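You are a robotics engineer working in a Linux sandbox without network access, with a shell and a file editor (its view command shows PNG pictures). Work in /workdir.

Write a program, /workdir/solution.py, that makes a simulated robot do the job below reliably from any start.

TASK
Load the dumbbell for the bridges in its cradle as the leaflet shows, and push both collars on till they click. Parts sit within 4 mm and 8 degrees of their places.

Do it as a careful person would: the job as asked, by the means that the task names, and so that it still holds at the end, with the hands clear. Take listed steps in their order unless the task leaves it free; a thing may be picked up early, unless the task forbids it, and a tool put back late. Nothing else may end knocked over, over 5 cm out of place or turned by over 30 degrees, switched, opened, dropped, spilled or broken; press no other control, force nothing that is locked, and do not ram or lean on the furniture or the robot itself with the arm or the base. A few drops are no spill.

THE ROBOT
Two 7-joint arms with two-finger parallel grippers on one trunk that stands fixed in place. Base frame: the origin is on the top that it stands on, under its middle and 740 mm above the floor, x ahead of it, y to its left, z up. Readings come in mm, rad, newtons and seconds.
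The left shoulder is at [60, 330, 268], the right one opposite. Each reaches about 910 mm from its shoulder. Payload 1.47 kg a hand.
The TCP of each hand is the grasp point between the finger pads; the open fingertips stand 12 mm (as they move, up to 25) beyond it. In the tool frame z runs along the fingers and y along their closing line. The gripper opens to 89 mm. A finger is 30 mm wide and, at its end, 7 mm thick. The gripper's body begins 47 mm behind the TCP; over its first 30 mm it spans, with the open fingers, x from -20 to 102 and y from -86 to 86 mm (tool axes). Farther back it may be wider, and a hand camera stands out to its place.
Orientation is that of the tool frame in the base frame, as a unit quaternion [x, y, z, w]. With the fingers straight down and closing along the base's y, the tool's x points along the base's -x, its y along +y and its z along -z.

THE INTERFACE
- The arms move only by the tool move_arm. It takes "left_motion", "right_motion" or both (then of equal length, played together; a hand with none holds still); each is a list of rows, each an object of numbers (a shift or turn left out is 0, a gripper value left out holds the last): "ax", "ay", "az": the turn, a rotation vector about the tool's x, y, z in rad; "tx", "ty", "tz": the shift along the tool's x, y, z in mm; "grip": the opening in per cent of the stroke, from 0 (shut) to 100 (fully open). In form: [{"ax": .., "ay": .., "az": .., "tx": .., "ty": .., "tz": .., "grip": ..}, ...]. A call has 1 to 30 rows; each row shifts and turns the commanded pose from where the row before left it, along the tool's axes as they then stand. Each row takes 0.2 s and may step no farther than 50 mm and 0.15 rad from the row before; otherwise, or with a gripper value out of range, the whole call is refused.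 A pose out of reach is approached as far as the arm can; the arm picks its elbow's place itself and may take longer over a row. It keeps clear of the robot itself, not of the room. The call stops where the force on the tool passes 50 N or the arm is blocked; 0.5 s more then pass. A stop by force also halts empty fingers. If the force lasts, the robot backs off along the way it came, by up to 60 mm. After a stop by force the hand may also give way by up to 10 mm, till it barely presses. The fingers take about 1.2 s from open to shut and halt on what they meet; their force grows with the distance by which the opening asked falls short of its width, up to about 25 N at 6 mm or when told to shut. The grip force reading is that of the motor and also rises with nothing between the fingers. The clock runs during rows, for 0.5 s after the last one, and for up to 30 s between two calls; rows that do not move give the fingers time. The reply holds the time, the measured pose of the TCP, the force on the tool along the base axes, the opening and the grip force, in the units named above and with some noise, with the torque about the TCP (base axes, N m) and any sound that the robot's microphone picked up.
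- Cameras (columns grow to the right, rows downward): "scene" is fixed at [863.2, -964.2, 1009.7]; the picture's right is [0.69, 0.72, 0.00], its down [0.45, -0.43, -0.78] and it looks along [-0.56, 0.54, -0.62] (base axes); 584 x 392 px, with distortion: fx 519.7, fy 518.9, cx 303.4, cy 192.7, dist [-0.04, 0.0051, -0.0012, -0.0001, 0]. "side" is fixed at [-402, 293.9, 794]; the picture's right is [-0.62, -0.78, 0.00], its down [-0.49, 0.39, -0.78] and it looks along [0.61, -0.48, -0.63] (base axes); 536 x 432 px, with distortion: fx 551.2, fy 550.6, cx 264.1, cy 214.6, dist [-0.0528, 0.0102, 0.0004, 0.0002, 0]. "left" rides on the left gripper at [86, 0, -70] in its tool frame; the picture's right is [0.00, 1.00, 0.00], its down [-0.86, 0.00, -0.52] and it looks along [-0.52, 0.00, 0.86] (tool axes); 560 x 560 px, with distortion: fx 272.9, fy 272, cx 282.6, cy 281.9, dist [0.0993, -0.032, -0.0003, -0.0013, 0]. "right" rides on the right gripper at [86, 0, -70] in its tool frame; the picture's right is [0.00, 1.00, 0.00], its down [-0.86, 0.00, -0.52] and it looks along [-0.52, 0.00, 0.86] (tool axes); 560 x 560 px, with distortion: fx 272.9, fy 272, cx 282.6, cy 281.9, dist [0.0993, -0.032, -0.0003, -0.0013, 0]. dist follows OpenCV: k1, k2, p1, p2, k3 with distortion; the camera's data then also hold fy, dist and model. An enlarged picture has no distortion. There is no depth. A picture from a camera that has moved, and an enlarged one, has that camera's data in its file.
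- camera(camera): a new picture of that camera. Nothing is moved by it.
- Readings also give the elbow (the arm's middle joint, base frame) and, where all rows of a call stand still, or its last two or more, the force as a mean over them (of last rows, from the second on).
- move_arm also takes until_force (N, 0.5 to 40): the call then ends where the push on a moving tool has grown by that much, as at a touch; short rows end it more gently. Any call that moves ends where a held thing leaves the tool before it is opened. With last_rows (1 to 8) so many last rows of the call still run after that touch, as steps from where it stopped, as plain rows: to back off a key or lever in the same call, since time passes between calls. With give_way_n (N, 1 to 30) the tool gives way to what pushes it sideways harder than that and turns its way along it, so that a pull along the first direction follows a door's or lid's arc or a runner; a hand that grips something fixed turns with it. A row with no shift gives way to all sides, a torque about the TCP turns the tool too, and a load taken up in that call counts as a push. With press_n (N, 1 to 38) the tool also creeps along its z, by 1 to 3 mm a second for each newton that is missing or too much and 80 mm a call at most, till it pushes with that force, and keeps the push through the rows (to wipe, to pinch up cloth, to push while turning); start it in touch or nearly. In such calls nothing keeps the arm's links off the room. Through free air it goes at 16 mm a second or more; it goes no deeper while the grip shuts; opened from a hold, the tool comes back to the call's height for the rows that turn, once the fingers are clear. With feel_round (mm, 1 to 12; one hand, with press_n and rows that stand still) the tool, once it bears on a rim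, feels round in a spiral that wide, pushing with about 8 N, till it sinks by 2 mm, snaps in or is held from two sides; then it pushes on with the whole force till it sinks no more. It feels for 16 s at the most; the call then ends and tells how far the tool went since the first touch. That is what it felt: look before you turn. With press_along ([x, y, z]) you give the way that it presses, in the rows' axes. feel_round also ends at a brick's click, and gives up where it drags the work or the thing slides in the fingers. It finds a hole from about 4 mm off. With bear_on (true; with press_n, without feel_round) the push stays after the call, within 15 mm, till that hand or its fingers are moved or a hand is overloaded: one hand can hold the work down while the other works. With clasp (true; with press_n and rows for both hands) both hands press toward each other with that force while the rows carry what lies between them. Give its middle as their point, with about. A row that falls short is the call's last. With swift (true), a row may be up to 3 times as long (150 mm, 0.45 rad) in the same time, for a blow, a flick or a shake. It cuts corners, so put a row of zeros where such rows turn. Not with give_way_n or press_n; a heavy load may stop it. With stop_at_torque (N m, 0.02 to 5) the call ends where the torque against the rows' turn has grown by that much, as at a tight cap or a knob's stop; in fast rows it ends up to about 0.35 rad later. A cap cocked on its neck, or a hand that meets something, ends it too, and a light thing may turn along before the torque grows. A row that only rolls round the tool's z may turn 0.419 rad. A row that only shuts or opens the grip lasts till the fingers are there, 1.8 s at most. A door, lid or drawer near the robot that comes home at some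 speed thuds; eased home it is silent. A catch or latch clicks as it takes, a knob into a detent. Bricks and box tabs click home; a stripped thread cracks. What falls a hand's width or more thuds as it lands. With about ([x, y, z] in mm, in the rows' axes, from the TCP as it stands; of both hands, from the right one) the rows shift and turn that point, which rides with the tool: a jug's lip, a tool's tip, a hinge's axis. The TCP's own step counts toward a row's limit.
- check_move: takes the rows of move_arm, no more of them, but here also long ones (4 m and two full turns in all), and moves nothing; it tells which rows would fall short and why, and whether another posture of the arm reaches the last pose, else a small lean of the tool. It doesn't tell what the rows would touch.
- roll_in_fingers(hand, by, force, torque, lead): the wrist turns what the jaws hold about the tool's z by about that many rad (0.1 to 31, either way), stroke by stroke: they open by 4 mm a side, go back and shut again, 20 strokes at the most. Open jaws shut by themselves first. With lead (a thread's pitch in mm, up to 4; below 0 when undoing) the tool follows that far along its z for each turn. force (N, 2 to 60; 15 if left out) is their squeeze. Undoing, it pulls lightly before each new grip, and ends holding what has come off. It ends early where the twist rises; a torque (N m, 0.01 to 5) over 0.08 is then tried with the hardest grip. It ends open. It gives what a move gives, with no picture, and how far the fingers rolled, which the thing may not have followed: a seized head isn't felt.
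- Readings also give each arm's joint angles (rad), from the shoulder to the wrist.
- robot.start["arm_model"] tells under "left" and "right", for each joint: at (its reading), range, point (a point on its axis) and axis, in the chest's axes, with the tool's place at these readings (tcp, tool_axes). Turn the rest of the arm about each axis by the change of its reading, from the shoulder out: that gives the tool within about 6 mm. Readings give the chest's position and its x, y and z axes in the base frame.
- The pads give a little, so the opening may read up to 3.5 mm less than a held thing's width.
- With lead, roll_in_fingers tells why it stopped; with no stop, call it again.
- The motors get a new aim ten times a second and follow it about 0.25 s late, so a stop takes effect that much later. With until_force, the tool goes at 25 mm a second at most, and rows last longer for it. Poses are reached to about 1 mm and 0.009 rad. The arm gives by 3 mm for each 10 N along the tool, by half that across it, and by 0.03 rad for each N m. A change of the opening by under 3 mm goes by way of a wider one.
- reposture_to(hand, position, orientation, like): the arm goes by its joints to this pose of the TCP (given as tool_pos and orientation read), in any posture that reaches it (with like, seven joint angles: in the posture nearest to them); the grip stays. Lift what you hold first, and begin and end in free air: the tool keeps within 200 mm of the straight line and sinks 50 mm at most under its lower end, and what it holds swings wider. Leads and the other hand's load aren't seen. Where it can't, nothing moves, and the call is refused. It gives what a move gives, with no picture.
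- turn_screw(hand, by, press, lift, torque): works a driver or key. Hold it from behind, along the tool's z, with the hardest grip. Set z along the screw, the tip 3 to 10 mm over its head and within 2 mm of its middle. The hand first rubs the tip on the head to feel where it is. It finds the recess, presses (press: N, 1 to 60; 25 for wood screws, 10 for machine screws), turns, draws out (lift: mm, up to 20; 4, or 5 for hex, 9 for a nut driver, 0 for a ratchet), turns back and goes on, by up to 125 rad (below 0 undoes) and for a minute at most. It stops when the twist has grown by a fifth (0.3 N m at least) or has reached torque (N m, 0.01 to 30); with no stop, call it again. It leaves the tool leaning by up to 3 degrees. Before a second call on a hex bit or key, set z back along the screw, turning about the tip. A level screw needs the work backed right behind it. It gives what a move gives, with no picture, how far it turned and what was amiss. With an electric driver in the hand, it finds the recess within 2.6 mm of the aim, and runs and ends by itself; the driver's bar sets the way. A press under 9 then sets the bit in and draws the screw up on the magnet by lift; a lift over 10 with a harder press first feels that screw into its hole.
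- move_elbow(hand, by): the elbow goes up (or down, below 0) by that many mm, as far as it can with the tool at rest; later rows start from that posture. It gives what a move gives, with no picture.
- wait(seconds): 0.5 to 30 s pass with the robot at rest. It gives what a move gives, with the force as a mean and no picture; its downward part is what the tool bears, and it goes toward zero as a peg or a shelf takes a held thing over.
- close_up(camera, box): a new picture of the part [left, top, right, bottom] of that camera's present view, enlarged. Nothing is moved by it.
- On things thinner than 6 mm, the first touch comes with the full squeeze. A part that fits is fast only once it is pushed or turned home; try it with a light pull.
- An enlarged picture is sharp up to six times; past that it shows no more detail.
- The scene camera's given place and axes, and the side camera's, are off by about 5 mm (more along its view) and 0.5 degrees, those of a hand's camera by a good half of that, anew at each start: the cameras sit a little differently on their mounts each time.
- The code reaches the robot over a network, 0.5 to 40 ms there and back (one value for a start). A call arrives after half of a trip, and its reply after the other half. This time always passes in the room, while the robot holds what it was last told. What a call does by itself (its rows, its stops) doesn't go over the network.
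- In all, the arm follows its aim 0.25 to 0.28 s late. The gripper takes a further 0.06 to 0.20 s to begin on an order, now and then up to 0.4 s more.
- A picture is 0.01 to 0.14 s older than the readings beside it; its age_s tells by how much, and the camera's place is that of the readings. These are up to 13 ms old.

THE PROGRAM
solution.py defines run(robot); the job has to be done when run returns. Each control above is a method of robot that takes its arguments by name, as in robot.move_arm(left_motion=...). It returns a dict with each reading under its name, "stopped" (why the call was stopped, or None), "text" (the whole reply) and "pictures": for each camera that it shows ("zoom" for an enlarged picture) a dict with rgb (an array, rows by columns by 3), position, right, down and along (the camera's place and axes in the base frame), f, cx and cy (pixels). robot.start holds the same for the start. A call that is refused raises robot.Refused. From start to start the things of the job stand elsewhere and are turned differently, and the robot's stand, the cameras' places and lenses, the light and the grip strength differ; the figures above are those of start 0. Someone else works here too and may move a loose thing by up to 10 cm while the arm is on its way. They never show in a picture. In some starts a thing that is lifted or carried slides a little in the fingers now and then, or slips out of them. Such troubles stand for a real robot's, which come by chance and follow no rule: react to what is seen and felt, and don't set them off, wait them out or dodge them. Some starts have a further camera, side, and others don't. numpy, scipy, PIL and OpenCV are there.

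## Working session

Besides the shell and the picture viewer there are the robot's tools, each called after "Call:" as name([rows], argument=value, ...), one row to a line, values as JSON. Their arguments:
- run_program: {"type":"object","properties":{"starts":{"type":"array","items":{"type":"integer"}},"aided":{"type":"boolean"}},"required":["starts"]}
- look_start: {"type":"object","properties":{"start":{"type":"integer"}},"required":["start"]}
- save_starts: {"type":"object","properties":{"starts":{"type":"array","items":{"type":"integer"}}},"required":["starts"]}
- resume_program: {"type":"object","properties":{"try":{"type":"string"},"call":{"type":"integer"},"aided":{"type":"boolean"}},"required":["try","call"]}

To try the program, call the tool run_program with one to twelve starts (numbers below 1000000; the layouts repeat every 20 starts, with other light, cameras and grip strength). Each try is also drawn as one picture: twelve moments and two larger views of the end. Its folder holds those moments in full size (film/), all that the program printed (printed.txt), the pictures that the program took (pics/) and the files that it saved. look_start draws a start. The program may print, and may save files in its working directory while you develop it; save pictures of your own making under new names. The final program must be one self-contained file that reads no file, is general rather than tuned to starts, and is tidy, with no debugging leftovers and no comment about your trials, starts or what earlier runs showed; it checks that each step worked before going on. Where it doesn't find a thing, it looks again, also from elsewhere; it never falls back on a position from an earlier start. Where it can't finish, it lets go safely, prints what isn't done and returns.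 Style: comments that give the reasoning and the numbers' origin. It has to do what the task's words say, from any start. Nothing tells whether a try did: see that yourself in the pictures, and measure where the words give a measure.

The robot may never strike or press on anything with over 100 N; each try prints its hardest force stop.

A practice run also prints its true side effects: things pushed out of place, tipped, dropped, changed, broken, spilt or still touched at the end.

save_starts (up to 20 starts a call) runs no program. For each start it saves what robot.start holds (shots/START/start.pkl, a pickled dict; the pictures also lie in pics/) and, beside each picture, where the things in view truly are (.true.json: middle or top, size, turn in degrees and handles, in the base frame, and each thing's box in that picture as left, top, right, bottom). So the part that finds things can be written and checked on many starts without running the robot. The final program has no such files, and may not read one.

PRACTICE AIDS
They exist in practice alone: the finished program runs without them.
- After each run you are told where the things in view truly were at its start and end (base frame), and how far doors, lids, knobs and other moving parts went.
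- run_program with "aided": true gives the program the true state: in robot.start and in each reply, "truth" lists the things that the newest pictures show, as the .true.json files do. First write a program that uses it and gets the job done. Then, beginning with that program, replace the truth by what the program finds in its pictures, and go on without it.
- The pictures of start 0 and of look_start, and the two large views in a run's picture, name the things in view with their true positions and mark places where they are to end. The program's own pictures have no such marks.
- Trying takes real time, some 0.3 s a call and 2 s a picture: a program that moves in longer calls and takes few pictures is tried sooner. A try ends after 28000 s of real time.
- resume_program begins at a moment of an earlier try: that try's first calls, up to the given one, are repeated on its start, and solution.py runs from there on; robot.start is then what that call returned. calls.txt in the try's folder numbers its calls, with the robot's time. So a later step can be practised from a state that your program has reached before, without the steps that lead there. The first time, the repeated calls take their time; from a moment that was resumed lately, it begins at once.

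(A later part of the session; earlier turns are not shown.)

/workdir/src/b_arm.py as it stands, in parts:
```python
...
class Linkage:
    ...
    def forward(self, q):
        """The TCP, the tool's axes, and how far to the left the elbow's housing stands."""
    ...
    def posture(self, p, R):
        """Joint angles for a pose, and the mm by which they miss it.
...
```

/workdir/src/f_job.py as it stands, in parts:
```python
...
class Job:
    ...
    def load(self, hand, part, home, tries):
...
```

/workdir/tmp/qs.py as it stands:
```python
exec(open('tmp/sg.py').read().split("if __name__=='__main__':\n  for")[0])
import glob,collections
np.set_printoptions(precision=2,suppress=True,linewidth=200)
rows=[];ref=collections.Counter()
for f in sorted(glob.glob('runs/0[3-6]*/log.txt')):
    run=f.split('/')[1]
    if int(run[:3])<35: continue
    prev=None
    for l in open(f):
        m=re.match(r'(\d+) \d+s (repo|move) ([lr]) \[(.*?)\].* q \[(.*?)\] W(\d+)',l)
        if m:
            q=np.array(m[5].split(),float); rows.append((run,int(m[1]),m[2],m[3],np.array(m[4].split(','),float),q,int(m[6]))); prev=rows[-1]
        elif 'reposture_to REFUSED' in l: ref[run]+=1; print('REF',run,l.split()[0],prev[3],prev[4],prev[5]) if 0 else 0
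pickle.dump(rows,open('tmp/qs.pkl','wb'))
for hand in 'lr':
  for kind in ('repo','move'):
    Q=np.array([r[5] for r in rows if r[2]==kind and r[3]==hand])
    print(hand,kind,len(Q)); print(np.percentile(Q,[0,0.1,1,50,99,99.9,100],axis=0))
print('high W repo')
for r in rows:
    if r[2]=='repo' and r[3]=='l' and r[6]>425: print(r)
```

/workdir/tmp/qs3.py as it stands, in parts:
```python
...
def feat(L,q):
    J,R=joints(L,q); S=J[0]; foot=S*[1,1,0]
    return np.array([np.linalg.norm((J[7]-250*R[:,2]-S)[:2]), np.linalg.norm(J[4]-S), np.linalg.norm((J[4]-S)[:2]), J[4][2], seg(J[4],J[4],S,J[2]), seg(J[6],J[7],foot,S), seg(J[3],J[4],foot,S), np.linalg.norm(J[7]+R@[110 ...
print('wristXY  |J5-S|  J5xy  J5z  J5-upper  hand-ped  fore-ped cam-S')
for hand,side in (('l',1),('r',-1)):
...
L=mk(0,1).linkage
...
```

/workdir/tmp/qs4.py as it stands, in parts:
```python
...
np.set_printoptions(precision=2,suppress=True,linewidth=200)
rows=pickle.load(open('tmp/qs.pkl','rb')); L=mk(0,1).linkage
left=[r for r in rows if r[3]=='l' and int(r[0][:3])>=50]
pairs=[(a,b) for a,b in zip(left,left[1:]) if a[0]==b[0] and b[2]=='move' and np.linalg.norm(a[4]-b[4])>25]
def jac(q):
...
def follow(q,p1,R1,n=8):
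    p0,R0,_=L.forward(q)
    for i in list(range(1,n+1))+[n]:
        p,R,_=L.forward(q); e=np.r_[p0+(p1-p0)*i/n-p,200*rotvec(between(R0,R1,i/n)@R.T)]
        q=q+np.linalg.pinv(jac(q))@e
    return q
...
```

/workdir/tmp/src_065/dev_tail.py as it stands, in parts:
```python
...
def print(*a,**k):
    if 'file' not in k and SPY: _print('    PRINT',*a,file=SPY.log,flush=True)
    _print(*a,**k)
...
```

```bash
cd /workdir && cp tmp/baseline_057.py solution.py; for r in 482 488 481; do echo == $r; grep -v -E 'close_up|wait|leaflet' runs/066_start$r/log.txt | awk '{l[NR]=$0; if (match($0,/ W[0-9]+/)) {w=substr($0,RSTART+2,RLENGTH-2)+0; if (w>445) m[NR]=1}} END{for(i=1;i<=NR;i++){p=0; for(j=i-2;j<=i+5;j++) if(m[j])p=1; if(p) print l[i]}}' | cut -c1-330; done; grep -c -E 'leant|hardest' runs/066*/log.txt
```

```text
== 482
566 855s repo l [247.5, 244.3, 118.9] F [0.2, 0.5, -0.2] M [0.0, 0.0, -0.01] w 53.8 q [-0.3  -0.87  0.34  3.04  0.73  1.21  0.94] W337  
    FIT confirm v89 [241.41 215.28  34.44] moved [-0.01 -0.03  0.  ] axis [ 0.01 -0.    1.  ] share 0.97 [('lock', [242.0, 215.0, 35.0], -146.0, 0)]
569 858s move l [244.2, 231.0, 87.3] F [0.2, -0.3, -0.7] M [-0.04, -0.03, 0.02] w 53.8 q [-0.23 -0.78  0.41  3.09  0.85  1.06  0.92] W351  
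570 858s move l [245.3, 229.6, 87.7] F [-0.5, 0.3, -0.2] M [0.0, 0.01, 0.02] w 53.8 q [-0.23 -0.77  0.41  3.09  0.86  1.05  0.92] W351  
571 859s move l [245.3, 229.7, 87.7] F [0.1, -0.3, -0.7] M [0.02, 0.03, 0.01] w 53.8 q [-0.23 -0.77  0.41  3.09  0.86  1.05  0.92] W351  
572 862s move l [244.6, 231.9, 85.9] F [0.3, -0.5, 0.2] M [0.0, -0.03, 0.0] w 53.8 q [ 0.59 -0.89 -0.76  3.14 -0.19  0.8   1.61] W545 stopped in row 1 (left hand): the arm was blocked (forearm on something outside); the commanded pose is now th ['the left forearm leant on something, up to 136 N', 'hardest press of base, trunk or
    PRINT the left collar at 106 mm: the fingers met something on their way in
573 863s move l [244.5, 231.9, 85.8] F [0.0, 1.2, 0.5] M [0.0, 0.02, 0.0] w 63.5 q [ 0.59 -0.89 -0.76  3.14 -0.19  0.8   1.61] W545  ['hardest press of base, trunk or arm so far: 135 N', 'stops so far: 1']
574 865s move l [250.9, 259.9, 146.3] F [0.7, 0.7, 0.6] M [-0.02, -0.01, -0.01] w 63.5 q [ 0.51 -1.08 -0.68  3.01 -0.17  1.12  1.63] W545  ['hardest press of base, trunk or arm so far: 135 N', 'stops so far: 1']
575 867s repo l [266.9, 239.7, 184.3] F [-0.5, -0.1, -0.1] M [-0.02, 0.04, 0.03] w 63.5 q [-0.28 -0.88  0.35  2.82  0.55  1.36  0.79] W341  ['hardest press of base, trunk or arm so far: 135 N', 'stops so far: 1']
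576 868s repo l [282.5, 220.0, 222.1] F [0.0, -0.5, 0.7] M [0.01, 0.04, -0.01] w 63.5 q [-0.28 -0.81  0.46  2.63  0.47  1.44  0.48] W338  ['hardest press of base, trunk or arm so far: 135 N', 'stops so far: 1']
== 488
512 754s move l [234.4, 248.5, 199.9] F [-0.5, -0.6, -0.8] M [0.02, 0.0, 0.01] w 53.4 q [-0.22 -0.98  0.47  2.76  0.39  1.5   1.53] W338  
513 756s repo l [234.2, 245.7, 118.7] F [0.2, 0.3, -0.2] M [-0.01, 0.04, 0.02] w 53.4 q [-0.34 -0.83  0.35  3.01  0.69  1.28  0.77] W333  
    FIT confirm v75 [223.05 215.91  34.52] moved [ 0.28 -0.16  0.  ] axis [0.02 0.01 1.  ] share 0.97 [('lock', [223.0, 216.0, 35.0], -179.0, 0)]
516 758s move l [227.9, 230.1, 88.1] F [0.7, 0.4, -0.6] M [-0.03, -0.03, 0.05] w 53.4 q [-0.27 -0.77  0.43  3.07  0.81  1.14  0.77] W346  
517 759s move l [229.4, 230.6, 88.0] F [0.2, 0.1, 0.3] M [-0.01, -0.02, -0.01] w 53.4 q [-0.27 -0.76  0.43  3.06  0.81  1.14  0.77] W346  
518 762s move l [224.1, 215.1, 52.0] F [-1.1, 0.2, 1.8] M [-0.03, -0.06, -0.04] w 53.9 q [ 0.48 -0.59 -0.33  3.16  0.44  0.67  1.07] W482  
      changed [('lock', 226, 215, 35, -180, 0)]
519 763s move l [225.9, 215.0, 53.3] F [1.9, -0.5, 6.7] M [0.02, 0.05, 0.0] w 43.2 q [ 0.48 -0.59 -0.33  3.16  0.44  0.67  1.07] W483  
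520 764s move l [225.9, 215.0, 53.3] F [1.0, -1.4, 5.2] M [0.02, 0.05, -0.03] w 43.2 q [ 0.48 -0.59 -0.33  3.16  0.44  0.67  1.07] W483  
    PRINT the left collar at 106 mm: the way was blocked
521 765s move l [225.9, 215.1, 53.3] F [1.6, -0.7, 5.3] M [0.02, 0.03, 0.01] w 43.2 q [ 0.48 -0.59 -0.33  3.16  0.44  0.67  1.07] W483  
      changed [('lock', 225, 215, 35, -180, 0)]
522 766s move l [225.5, 215.1, 53.2] F [0.3, 0.6, -0.5] M [0.01, -0.02, 0.01] w 53.0 q [ 0.48 -0.59 -0.33  3.16  0.43  0.67  1.07] W482  
523 768s move l [237.6, 251.7, 131.6] F [-0.3, -0.4, 0.9] M [-0.01, -0.01, 0.01] w 53.0 q [ 0.21 -0.86 -0.29  3.02  0.23  1.13  1.15] W467  
524 770s repo l [268.3, 250.6, 196.3] F [0.5, -0.7, 0.3] M [0.0, 0.0, -0.01] w 53.0 q [-0.3  -0.83  0.36  2.74  0.47  1.41  0.43] W339  
525 771s repo l [299.8, 249.2, 260.8] F [0.3, -0.4, -0.3] M [-0.01, 0.0, -0.02] w 53.0 q [-0.34 -0.73  0.47  2.47  0.31  1.53 -0.04] W334  
567 830s move l [168.8, 173.0, 74.3] F [0.0, -0.7, 0.3] M [0.0, 0.02, 0.0] w 56.3 q [ 0.49 -0.81  0.66  3.07  0.55  0.96  1.11] W429  
568 833s move l [167.6, 176.2, 34.4] F [-0.5, 0.0, -0.7] M [0.02, 0.03, 0.02] w 56.3 q [ 0.65 -0.54  0.49  3.13  0.41  0.65  1.24] W416  
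      changed [('lock', 167, 177, 22, 120, 90)]
569 835s move l [167.2, 175.8, 34.3] F [-0.7, -0.4, -0.6] M [-0.02, -0.02, 0.0] w 43.7 q [ 0.65 -0.54  0.49  3.13  0.41  0.65  1.24] W416  
      changed [('lock', 168, 173, 54, 120, 90)]
570 838s move l [168.8, 172.0, 67.1] F [0.4, -0.9, -0.4] M [-0.04, -0.02, -0.04] w 43.7 q [ 0.65 -0.71  0.46  3.09  0.37  0.85  1.25] W449  
      changed [('lock', 168, 174, 54, 120, 90)]
    FIT part_in_hand v86 [168.02 173.22  54.08] moved [-0.11 -0.29 -0.33] axis [-0.87 -0.49 -0.01] share 0.82 [('lock', [168.0, 174.0, 54.0], 120.0, 90)]
== 481
264 398s move l [94.0, 69.0, 100.9] F [-0.2, -0.6, -0.7] M [0.02, 0.03, -0.01] w 20.9 q [ 1.02 -0.26  0.33  2.67  0.24  1.04  1.65] W363  
265 399s move l [94.4, 69.4, 100.6] F [0.5, -0.8, -0.2] M [0.02, 0.0, -0.01] w 11.0 q [ 1.02 -0.26  0.33  2.67  0.24  1.04  1.65] W363  
      changed [('large', 100, 92, 138, -157, 108)]
266 404s move l [95.3, 69.1, 192.6] F [0.0, -0.4, -4.1] M [-0.09, 0.02, 0.03] w 11.0 q [ 1.   -0.44  0.3   2.52  0.23  1.36  1.65] W412  
      changed [('large', 235, 80, 133, 180, 90)]
267 410s move l [229.9, 79.9, 192.1] F [-0.1, 0.3, -4.5] M [0.01, 0.05, 0.0] w 11.0 q [ 0.95 -0.43 -0.08  2.55  0.14  1.16  0.81] W447  
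      changed [('large', 234, 79, 63, 180, 90)]
268 413s move l [228.6, 79.2, 121.9] F [-0.9, -0.4, -4.5] M [0.01, 0.01, 0.0] w 11.0 q [ 0.95 -0.3  -0.07  2.66  0.18  0.93  0.76] W416  
runs/066_start480/log.txt:0
runs/066_start481/log.txt:0
runs/066_start482/log.txt:216
runs/066_start484/log.txt:0
runs/066_start485/log.txt:0
runs/066_start486/log.txt:0
runs/066_start488/log.txt:0
runs/066_start489/log.txt:0
```

```bash
cd /workdir && python tmp/qs.py >/dev/null; cat > tmp/qs5.py <<'E'
exec(open('tmp/qs4.py').read().split("if __name__=='__main__':\n    with")[0].replace("np.linalg.norm(a[4]-b[4])>25","np.linalg.norm(a[4]-b[4])>3 and max(a[5][3],b[5][3])>2.95"))
exec(open('tmp/qs3.py').read().split("rows=pickle.load(open('tmp/qs.pkl','rb'))")[1].split("print('wristXY")[0])
if __name__=='__main__':
    with mp.Pool(2) as P: out=P.map(f,pairs,chunksize=20)
    A=np.array([o[:4] for o in out]); Q=np.array([o[4] for o in out]); e=A[:,1]-A[:,2]; print(len(A))
    for lo in np.arange(2.9,3.2,0.02):
        m=(Q[:,3]>=lo)&(Q[:,3]<lo+0.02)
        if m.any(): print('%.2f'%lo,m.sum(),np.percentile(e[m],[0,50,90,100]),'W',A[m,1].max())
    print('dev')
    for i in np.argsort(-e)[:14]: print(A[i],pairs[i][1][:2],pairs[i][0][5],pairs[i][1][5],Q[i],feat(L,Q[i]).round()[:3])
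    print('hi q3')
    for i in np.argsort(-Q[:,3])[:25]: print(A[i],pairs[i][1][:2],pairs[i][1][4],pairs[i][1][5],Q[i],feat(L,Q[i]).round()[:3])
    q=np.array([-0.23,-0.77,0.41,3.09,0.86,1.05,0.92]); p,R,_=L.forward(q)
    for d in (0,20,40): x=follow(q,p+d*R[:,2],R); print(d,x,feat(L,x).round()[:3],L.posture(p+d*R[:,2],R))
    q=np.array([-0.27,-0.76,0.43,3.06,0.81,1.14,0.77]); p,R,_=L.forward(q)
    for d in (0,20,40): x=follow(q,p+d*R[:,2],R); print(d,x,feat(L,x).round()[:3],L.posture(p+d*R[:,2],R))
E
time python tmp/qs5.py | cut -c1-250
```

```text
143
2.90 8 [0.8  1.24 1.8  1.85] W 353.05054891589936
2.92 4 [-0.36  0.43  1.63  1.94] W 471.93261569523935
2.94 6 [0.1  1.18 1.53 1.59] W 350.1031557966153
2.96 7 [-0.03  1.08 13.53 31.49] W 370.80615507608957
2.98 7 [-3.49 24.75 41.7  52.66] W 386.32897229258003
3.00 10 [-0.26  0.54 13.26 89.17] W 545.535783004386
3.02 17 [-2.79  0.27  1.03 17.85] W 467.08166995649464
3.04 9 [-0.48  0.85 39.92 52.31] W 419.79892431591975
3.06 18 [-4.13  0.11  0.64  0.99] W 382.4597449869819
3.08 21 [-1.15 10.78 17.29 19.32] W 448.7715092060043
3.10 5 [-22.8   -0.28  83.9  124.17] W 483.2034482737592
3.12 6 [-0.46 -0.11 18.25 35.78] W 380.90686459719024
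dev
[345.59 483.2  359.04  39.55] ('066_start488', 518) [-0.27 -0.76  0.43  3.06  0.81  1.14  0.77] [ 0.48 -0.59 -0.33  3.16  0.44  0.67  1.07] [-0.19 -0.6   0.52  3.1   0.99  0.94  0.71] [205. 150. 147.]
[352.59 430.37 341.2   35.14] ('066_start488', 567) [ 0.08 -1.26  0.99  2.95  0.87  1.43  0.77] [ 0.49 -0.81  0.66  3.07  0.55  0.96  1.11] [ 0.09 -1.2   1.13  3.01  1.    1.33  0.76] [217. 178. 168.]
[340.25 386.33 333.66  35.05] ('066_start480', 272) [-0.04 -1.31  0.81  2.93  0.77  1.36  0.13] [ 0.15 -1.09  0.77  3.01  0.7   1.09  0.27] [-0.02 -1.25  0.93  2.98  0.88  1.25  0.12] [210. 186. 160.]
[386.33 419.8  367.49  39.3 ] ('066_start480', 274) [ 0.15 -1.09  0.77  3.01  0.7   1.08  0.27] [ 0.37 -0.79  0.6   3.09  0.51  0.74  0.46] [ 0.14 -0.93  0.89  3.06  0.82  0.88  0.25] [213. 164. 154.]
[367.95 398.89 362.07  39.77] ('066_start489', 414) [-0.04 -0.74  0.57  3.06  1.06  0.97  1.08] [ 0.26 -0.45  0.41  3.06  1.16  0.62  1.04] [-0.   -0.52  0.69  3.05  1.27  0.75  0.98] [211. 167. 165.]
[341.12 380.91 345.13  39.79] ('066_start482', 542) [-0.17 -0.89  0.6   3.07  0.55  1.    1.47] [-0.01 -0.65  0.47  3.14  0.46  0.71  1.58] [-0.15 -0.7   0.68  3.12  0.65  0.77  1.46] [207. 144. 141.]
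[339.14 366.08 331.7   34.82] ('066_start484', 337) [-0.12 -0.77  0.76  3.    1.13  1.06  0.96] [ 0.07 -0.5   0.69  3.01  1.2   0.76  0.94] [-0.13 -0.6   0.89  3.    1.29  0.89  0.89] [224. 182. 178.]
[373.28 370.81 339.32  39.84] ('065_start509', 64) [ 0.3  -0.86  1.05  2.94  0.9   1.17  1.39] [ 0.63 -0.43  0.76  3.02  0.67  0.72  1.62] [ 0.25 -0.72  1.23  2.97  1.03  0.99  1.36] [239. 189. 188.]
[339.09 367.95 340.93  34.51] ('066_start489', 413) [-0.19 -0.93  0.56  3.03  0.97  1.21  1.08] [-0.04 -0.74  0.57  3.06  1.06  0.97  1.08] [-0.15 -0.79  0.68  3.05  1.12  1.05  1.04] [210. 166. 155.]
[384.42 375.02 348.34  40.43] ('062_start509', 58) [ 0.37 -0.81  0.99  2.95  0.85  1.11  1.44] [ 0.7  -0.42  0.7   3.03  0.64  0.69  1.66] [ 0.33 -0.65  1.16  2.99  0.98  0.91  1.42] [238. 185. 184.]
[380.81 369.89 345.14  39.46] ('063_start509', 58) [ 0.35 -0.81  1.    2.95  0.86  1.12  1.44] [ 0.63 -0.43  0.77  3.02  0.68  0.72  1.62] [ 0.3  -0.65  1.17  2.98  0.98  0.92  1.41] [239. 186. 185.]
[430.37 416.41 392.92  40.05] ('066_start488', 568) [ 0.49 -0.81  0.66  3.07  0.55  0.96  1.11] [ 0.65 -0.54  0.49  3.13  0.41  0.65  1.24] [ 0.48 -0.59  0.74  3.11  0.63  0.71  1.1 ] [213. 148. 146.]
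[340.35 363.71 344.39  39.7 ] ('066_start485', 698) [-0.2  -0.82  0.59  3.03  0.52  1.01  1.45] [-0.11 -0.63  0.55  3.1   0.51  0.77  1.51] [-0.19 -0.66  0.66  3.09  0.6   0.8   1.45] [217. 154. 150.]
[345.03 359.09 341.24  39.95] ('053_start477', 623) [-0.12 -0.76  0.7   2.97  0.61  1.    1.59] [-0.04 -0.56  0.69  3.03  0.6   0.75  1.64] [-0.13 -0.6   0.8   3.02  0.68  0.79  1.58] [236. 175. 171.]
hi q3
[343.12 353.79 354.25  39.78] ('053_start471', 521) [246.6 324.7  49.7] [-0.27 -0.64  0.44  3.13  0.39  0.76  1.34] [-0.27 -0.64  0.44  3.13  0.39  0.76  1.34] [211. 143. 139.]
[344.11 354.24 354.66  39.48] ('053_start464', 509) [245.4 322.7  50.1] [-0.26 -0.65  0.44  3.13  0.4   0.76  1.35] [-0.26 -0.65  0.44  3.13  0.4   0.76  1.35] [210. 143. 138.]
[343.12 354.24 354.58  38.74] ('058_start504', 347) [244.8 324.2  50. ] [-0.26 -0.65  0.44  3.13  0.39  0.76  1.34] [-0.26 -0.65  0.44  3.13  0.39  0.76  1.34] [211. 143. 138.]
[342.45 354.24 354.12  39.66] ('066_start488', 461) [245.4 323.8  50.2] [-0.26 -0.65  0.44  3.13  0.4   0.76  1.35] [-0.26 -0.65  0.44  3.13  0.4   0.76  1.35] [210. 143. 138.]
[342.45 354.24 353.53  39.55] ('053_start468', 478) [245.1 323.8  50.1] [-0.26 -0.65  0.44  3.13  0.39  0.76  1.35] [-0.26 -0.65  0.44  3.13  0.39  0.76  1.35] [211. 143. 138.]
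[341.12 380.91 345.13  39.79] ('066_start482', 542) [245.7 273.5  49.1] [-0.01 -0.65  0.47  3.14  0.46  0.71  1.58] [-0.15 -0.7   0.68  3.12  0.65  0.77  1.46] [207. 144. 141.]
[430.37 416.41 392.92  40.05] ('066_start488', 568) [167.6 176.2  34.4] [ 0.65 -0.54  0.49  3.13  0.41  0.65  1.24] [ 0.48 -0.59  0.74  3.11  0.63  0.71  1.1 ] [213. 148. 146.]
[351.57 348.32 371.12  39.78] ('053_start471', 551) [238.2 246.8  51.3] [-0.32 -0.59  0.5   3.1   0.93  0.92  0.69] [-0.2  -0.57  0.36  3.11  0.86  0.87  0.74] [207. 149. 145.]
[345.59 483.2  359.04  39.55] ('066_start488', 518) [224.1 215.1  52. ] [ 0.48 -0.59 -0.33  3.16  0.44  0.67  1.07] [-0.19 -0.6   0.52  3.1   0.99  0.94  0.71] [205. 150. 147.]
[353.51 345.75 346.18  25.86] ('058_start504', 349) [244.3 324.   77.1] [-0.26 -0.8   0.41  3.1   0.36  0.94  1.35] [-0.26 -0.8   0.41  3.1   0.36  0.94  1.35] [210. 151. 138.]
[354.24 346.43 346.71  26.21] ('053_start464', 511) [244.  322.4  77.5] [-0.26 -0.79  0.41  3.1   0.36  0.94  1.35] [-0.26 -0.79  0.41  3.1   0.36  0.94  1.35] [211. 151. 138.]
[380.88 381.49 381.15  26.9 ] ('066_start482', 544) [247.  273.1  77.4] [-0.02 -0.8   0.44  3.1   0.41  0.89  1.59] [-0.02 -0.8   0.44  3.1   0.41  0.89  1.59] [210. 151. 138.]
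[353.51 346.43 345.98  25.53] ('053_start468', 480) [245.2 323.7  76.9] [-0.26 -0.79  0.41  3.1   0.36  0.93  1.35] [-0.26 -0.79  0.41  3.1   0.36  0.93  1.35] [211. 151. 138.]
[340.16 357.17 345.04  39.26] ('053_start461', 482) [246.  274.2  49.9] [-0.14 -0.63  0.59  3.1   0.54  0.77  1.48] [-0.19 -0.65  0.66  3.09  0.6   0.79  1.44] [217. 153. 149.]
[340.88 359.92 344.92  39.12] ('066_start481', 577) [244.9 273.7  50.2] [-0.13 -0.63  0.57  3.1   0.53  0.77  1.49] [-0.19 -0.65  0.66  3.09  0.6   0.79  1.44] [217. 153. 149.]
[341.18 361.81 345.78  39.71] ('053_start469', 551) [244.6 273.9  49.9] [-0.12 -0.63  0.56  3.1   0.52  0.77  1.49] [-0.19 -0.65  0.65  3.09  0.6   0.8   1.44] [217. 153. 149.]
[340.35 360.96 345.07  39.54] ('066_start489', 386) [244.4 272.9  50.2] [-0.12 -0.63  0.57  3.1   0.53  0.77  1.5 ] [-0.19 -0.65  0.66  3.09  0.61  0.8   1.45] [217. 153. 149.]
[340.35 360.96 344.65  39.54] ('066_start486', 508) [244.3 273.1  50.2] [-0.12 -0.63  0.57  3.1   0.53  0.77  1.5 ] [-0.19 -0.65  0.66  3.09  0.61  0.8   1.45] [217. 153. 149.]
[340.35 363.71 344.39  39.7 ] ('066_start485', 698) [243.8 274.   50.7] [-0.11 -0.63  0.55  3.1   0.51  0.77  1.51] [-0.19 -0.66  0.66  3.09  0.6   0.8   1.45] [217. 154. 150.]
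[361.81 359.92 361.06   3.16] ('053_start469', 552) [247.  272.6  51.5] [-0.13 -0.63  0.57  3.09  0.52  0.77  1.49] [-0.13 -0.63  0.56  3.09  0.51  0.77  1.49] [219. 154. 150.]
[353.51 344.83 345.11  26.91] ('066_start488', 463) [245.4 323.2  78.2] [-0.27 -0.79  0.41  3.09  0.36  0.94  1.35] [-0.27 -0.79  0.41  3.09  0.36  0.94  1.35] [213. 154. 140.]
[354.24 345.54 345.57  26.26] ('053_start471', 523) [246.3 325.4  77.5] [-0.27 -0.78  0.41  3.09  0.35  0.93  1.34] [-0.27 -0.78  0.41  3.09  0.35  0.93  1.34] [213. 154. 141.]
[416.41 448.77 448.69  33.06] ('066_start488', 570) [168.8 172.   67.1] [ 0.65 -0.71  0.46  3.09  0.37  0.85  1.25] [ 0.65 -0.71  0.46  3.09  0.37  0.85  1.25] [218. 154. 145.]
[338.46 351.83 350.9   34.44] ('066_start482', 569) [244.2 231.   87.3] [-0.23 -0.78  0.41  3.09  0.85  1.06  0.92] [-0.23 -0.78  0.41  3.09  0.85  1.06  0.92] [205. 154. 141.]
[340.72 354.71 344.95  38.88] ('058_start509', 421) [247.7 273.7  50.3] [-0.16 -0.62  0.6   3.09  0.55  0.77  1.48] [-0.2  -0.63  0.66  3.09  0.6   0.79  1.45] [219. 156. 152.]
0 [-0.23 -0.77  0.41  3.09  0.86  1.05  0.92] [205. 154. 141.] (array([-0.31, -0.79,  0.5 ,  3.08,  0.91,  1.1 ,  0.88]), np.float64(0.023982071919809944))
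20 [-0.19 -0.68  0.46  3.11  0.95  0.95  0.89] [204. 150. 143.] (array([-0.29, -0.72,  0.58,  3.1 ,  1.02,  1.01,  0.85]), np.float64(0.026020077241958938))
40 [-0.14 -0.57  0.5   3.11  1.06  0.83  0.85] [202. 149. 147.] (array([-0.28, -0.61,  0.66,  3.1 ,  1.13,  0.91,  0.8 ]), np.float64(0.025966499754065273))
0 [-0.27 -0.76  0.43  3.06  0.81  1.14  0.77] [212. 163. 148.] (array([-0.32, -0.77,  0.48,  3.06,  0.84,  1.17,  0.75]), np.float64(0.01968521190455518))
20 [-0.23 -0.69  0.48  3.08  0.89  1.05  0.75] [209. 156. 148.] (array([-0.3 , -0.72,  0.56,  3.08,  0.94,  1.09,  0.72]), np.float64(0.02297610239259247))
40 [-0.19 -0.6   0.53  3.1   0.99  0.94  0.72] [206. 152. 149.] (array([-0.29, -0.63,  0.64,  3.09,  1.04,  1.  ,  0.69]), np.float64(0.02471167384580089))
real	0m3.760s
user	0m4.204s
sys	0m0.173s
```

```bash
cd /workdir && ls && cat mk.sh && wc -l src/*.py && cat src/a_head.py src/b_arm.py
```

```text
ck.py
devlib.py
fitdev.py
head.py
kin.py
mk.sh
pics
res.py
runs
sh.py
shots
solution.py
sq.py
src
src_v1
start0
sv.py
t1.py
t2.py
t3.py
t4.py
t5.py
t6.py
t7.py
tmp
tv1.py
tv2.py
tv3.py
tv4.py
tv5.py
tv6.py
tv7.py
v1.py
v2.py
vis.py
#!/bin/bash
cd /workdir
P="src/a_head.py src/b_arm.py src/c_vision.py src/d_hand.py src/e_station.py src/f_job.py"
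if [ "$1" = final ]; then cat $P > solution.py
else cat $P src/dev_model.py src/dev_log.py src/dev_tail.py $1 > solution.py; fi
python -c "import ast;ast.parse(open('solution.py').read())" && python -c "import solution" && wc -l solution.py
   58 src/a_head.py
  184 src/b_arm.py
  190 src/c_vision.py
  158 src/d_hand.py
   21 src/dev_drop.py
   36 src/dev_log.py
    1 src/dev_model.py
   33 src/dev_tail.py
  170 src/e_station.py
  541 src/f_job.py
   32 src/t_look.py
   62 src/t_mech.py
   22 src/t_reach.py
 1508 total
"""Load the dumbbell in its cradle as the leaflet shows.

The hand cameras find the cradle, the bar and the parts, by fitting their shapes to the pictures.
The left hand seats the bar. Then the hands take turns, so that the bar stays in balance, and each
loads its side: two large plates, a small one and the collar. Every part is looked at in the
fingers, threaded on by feel and pushed home. One that slips out is looked for and picked up again.
Lengths are in mm; p is a place and R a turn (its columns are the axes), in the base frame.
"""
import math
import re

import cv2
import numpy as np
from scipy import ndimage
from scipy.optimize import least_squares
from scipy.spatial.transform import Rotation

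X, Y, Z = np.eye(3)


class Trouble(Exception):
    """The job cannot go on; the message says why."""


    """This attempt failed, but a new one may work."""


def unit(vector):
    return vector / np.linalg.norm(vector)


def turn(axis, degrees):
    return Rotation.from_rotvec(np.asarray(axis) * math.radians(degrees)).as_matrix()


def rotvec(matrix):
    return Rotation.from_matrix(matrix).as_rotvec()


def align(old, new):
    """The least turn that brings one direction to another."""
    return Rotation.from_rotvec(unit(np.cross(old, new) + 1e-12)
                                * math.atan2(np.linalg.norm(np.cross(old, new)), old @ new)).as_matrix()


def between(R0, R1, part):
    return R0 @ Rotation.from_rotvec(part * rotvec(R0.T @ R1)).as_matrix()


def attitude(yaw, lean=0.0):
    """Tool axes with the fingers down, turned by yaw and with the wrist leant forward (degrees).

    At yaw 0 and 180 the fingers close along y, at 90 and 270 along x. The camera stands out to
    -x, -y, +x and +y at yaw 0, 90, 180 and 270.
    """
    return turn(Y, lean) @ turn(Z, yaw) @ np.diag([-1.0, 1.0, -1.0])


# ---------------------------------------------------------------------------------- the arms

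class Linkage:
    """An arm's joints, after robot.start["arm_model"]."""

    def __init__(self, model, chest):
        self.at = np.array(model["at"])
        self.low, self.high = np.array(model["range"]).T
        self.low[5] = 0  # the wrist stays bent one way: through straight, it would turn over
        self.points = np.array(model["point"]) + chest
        self.axes = np.array(model["axis"]) / np.linalg.norm(model["axis"], axis=1)[:, None]
        self.tcp = np.array(model["tcp"]) + chest
        self.tool = np.array(model["tool_axes"]).T
        self.shoulder = self.points[0]

    def forward(self, q):
        """The TCP, the tool's axes, and how far to the left the elbow's housing stands."""
        turns = Rotation.from_rotvec(self.axes * (q - self.at)[:, None]).as_matrix()
        R, t = np.eye(3), np.zeros(3)
        for i, (point, step) in enumerate(zip(self.points, turns)):
            if i == 3:  # the housing's middle lies 85 mm out along the elbow's axis
                elbow = (R @ point + t)[1] + 85 * max((R @ self.axes[i])[1], 0.0)
            t = t + R @ (point - step @ point)
            R = R @ step
        return R @ self.tcp + t, R @ self.tool, elbow

    def posture(self, p, R):
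        """Joint angles for a pose, and the mm by which they miss it.

        Left to itself, the folded left arm swings its elbow out to the wall beside the table. So
        the spare joint is spent on keeping the elbow inside the shoulder's line (y = 330), as
        far as that leaves each joint 0.25 rad of travel and the arm roughly upright.
        """
        def misfit(q):
            at, axes, elbow = self.forward(q)
            cramped = np.maximum(0.25 - np.minimum(q - self.low, self.high - q), 0)
            return np.r_[at - p, 200 * rotvec(axes.T @ R), 0.012 * max(elbow - 330, 0),
                         5 * cramped, 0.8 * q[2], 0.5 * q[4]]

        # From the arm folded with the hand down. The last joint spans almost a full turn: try its thirds.
        fits = [least_squares(misfit, [0, 0, 0, 2.3, 0, 1.2, roll], bounds=(self.low, self.high), max_nfev=60)
                for roll in (-2.0, 0.0, 2.0)]
        best = min(fits, key=lambda found: found.cost)
        return best.x, np.linalg.norm(best.fun[:6])

    def swings_out(self, postures):
        """Whether the elbow goes out past y = 450 in these postures: at about 500 it meets the wall."""
        elbows = [self.forward(q)[2] for q in postures]
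        return max(elbows) > max(450, elbows[0])

    def follows(self, start, p, R):
        """The share of the straight way to a pose that rows can go before the elbow swings out."""
        def offset(old, new):
            return np.r_[new[0] - old[0], rotvec(new[1] @ old[1].T)]

        q = start
        for done in range(8):  # rows move the joints as little as they can
            now = self.forward(q)
            slopes = np.transpose([offset(now, self.forward(q + nudge)) for nudge in 1e-5 * np.eye(7)]) / 1e-5
            q = q + np.linalg.pinv(slopes) @ offset(now, (p, R)) / (8 - done)
            if self.swings_out([start, q]):
                return done / 8
        return 1

    def passes(self, poses):
        """Whether rows can follow these poses: the elbow off the wall, the wrist bent, no roll the long way."""
        angles, misses = zip(*[self.posture(*pose) for pose in poses])
        return (max(misses) < 1 and np.ptp(angles, axis=0)[6] < 3
                and all(self.forward(q)[2] < 420 and q[5] > 0.35 for q in angles)
                and not any(self.swings_out(np.linspace(*pair, 11)) for pair in zip(angles, angles[1:])))


class Arm:
    """One arm with its gripper. Poses are in the base frame."""

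    def __init__(self, robot, name):
        self.robot, self.name = robot, name
        self.side = 1 if name == "left" else -1
        self.linkage = Linkage(robot.start["arm_model"][name], robot.start["chest position"])
        self.clicked = False
        self.note(robot.start)
        self.aim = self.p, self.R  # rows count from the commanded pose, so that is tracked

    def note(self, reply):
        name = self.name
        self.p = np.array(reply[name + "_tool_pos"], float)
        self.R = Rotation.from_quat(reply[name + "_orientation"]).as_matrix()
        self.q = np.array(reply[name + "_joint angles"], float)
        self.force = np.array(reply[name + "_ft_force"], float)
        self.moment = np.array(reply[name + "_moment"], float)
        self.width = reply[name + "_width"]
        self.stopped, self.text = reply["stopped"], reply["text"]
        for sound in re.findall(r"\b(snap|pop)\b", self.text):  # a catch that takes, or lets go
            self.clicked = sound == "snap"
        return reply

    def play(self, rows, **options):
        return self.note(self.robot.move_arm(**{self.name + "_motion": rows}, **options))

    def line(self, p, R=None, step=20.0, touch=None, press=None):
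        """Go straight, step mm a row; returns whether it got there.

        With touch it goes only till the push grows by so many N; with press it bears down so hard.
        """
        p0, R0 = self.aim
        goal, R = np.array(p, float), R0 if R is None else R
        share = self.linkage.follows(self.q, goal, R)
        way, swing = share * (goal - p0), share * rotvec(R0.T @ R)
        p, R = p0 + way, between(R0, R, share)
        n = max(1, math.ceil(np.linalg.norm(way) / step), math.ceil(np.linalg.norm(swing) / 0.07))
        rows = [dict(zip(("tx", "ty", "tz", "ax", "ay", "az"),
                         (np.r_[between(R0, R, i / n).T @ way, swing] / n).tolist())) for i in range(n)]
        options = {"until_force": touch} if touch else {}
        if press:
            options = {"press_n": press, "press_along": (-R0[2]).tolist()}
        short = False
        for i in range(0, n, 30):
            self.play(rows[i:i + 30], **options)
            short = short or "short by" in self.text
            if self.stopped and "on the row's line" in self.stopped and not short:
                part = (self.p - p0) @ way / max(way @ way, 1e-9)
                self.aim = p0 + part * way, between(R0, R, np.clip(part, 0, 1))
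                return False
            if self.stopped:
                break
        if short or press or self.stopped:  # the robot then counts on from where it is
            self.aim = self.p, self.R
            return not self.stopped and np.linalg.norm(goal - self.p) < 3
        self.aim = p, R
        return share == 1

    def shift(self, by, **options):
        return self.line(self.aim[0] + by, **options)

    def settle(self, p, point=np.zeros(3), within=0.8):
        """Bring a point of the tool (tool axes) to p: a move ends a mm or two off, readings don't."""
        for _ in range(3):
            miss = p - (self.p + self.R @ point)
            if np.linalg.norm(miss) < within or np.linalg.norm(miss) > 8:
                break
            self.shift(0.6 * miss)
        return np.linalg.norm(p - (self.p + self.R @ point))

    def leg(self, p, R):
        """One move by the joints; returns whether there was a way."""
        like = self.linkage.posture(p, R)[0]
        if self.linkage.swings_out(np.linspace(self.q, like, 11)):
            return False
        quaternion = Rotation.from_matrix(R).as_quat()
        try:
            self.note(self.robot.reposture_to(hand=self.name, position=p.tolist(),
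                                              orientation=quaternion.tolist(), like=like.tolist()))
        except self.robot.Refused:
            return False
        if self.stopped:
            self.aim = self.p, self.R
            raise Again(f"the arm was stopped on its way: {self.stopped}")
        self.aim = p, Rotation.from_quat(quaternion).as_matrix()
        return True

    def travel(self, p, R):
        """Go through free air by the joints, in legs short enough to stay near the straight line."""
        p0, R0 = self.aim
        p = np.array(p, float)
        q0, q1 = self.q, self.linkage.posture(p, R)[0]
        n = max(1, math.ceil(np.linalg.norm(p - p0) / 150), math.ceil(np.abs(q1 - q0)[:6].max() / 0.6))
        for i in range(1, n):
            # The joints' way round decides how the hand rolls (the short way may be out of range),
            # but the fingers keep pointing between their first and last direction.
            axes = self.linkage.forward(q0 + (q1 - q0) * i / n)[1]
            self.leg(p0 + (p - p0) * i / n, align(axes[:, 2], (n - i) * R0[:, 2] + i * R[:, 2]) @ axes)
        # Rows are no way out: to get there, the arm would swing its elbow wherever it likes.
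        if not self.leg(p, R):
            raise Again("the arm cannot get there")

    def open_to(self, mm):
        self.play([{"grip": min(100.0, mm / 0.89)}])

    def feel(self):
        """The mean force on the tool at rest; a single reading has 0.5 N of noise."""
        self.note(self.robot.wait(seconds=0.8))
        return self.force
```

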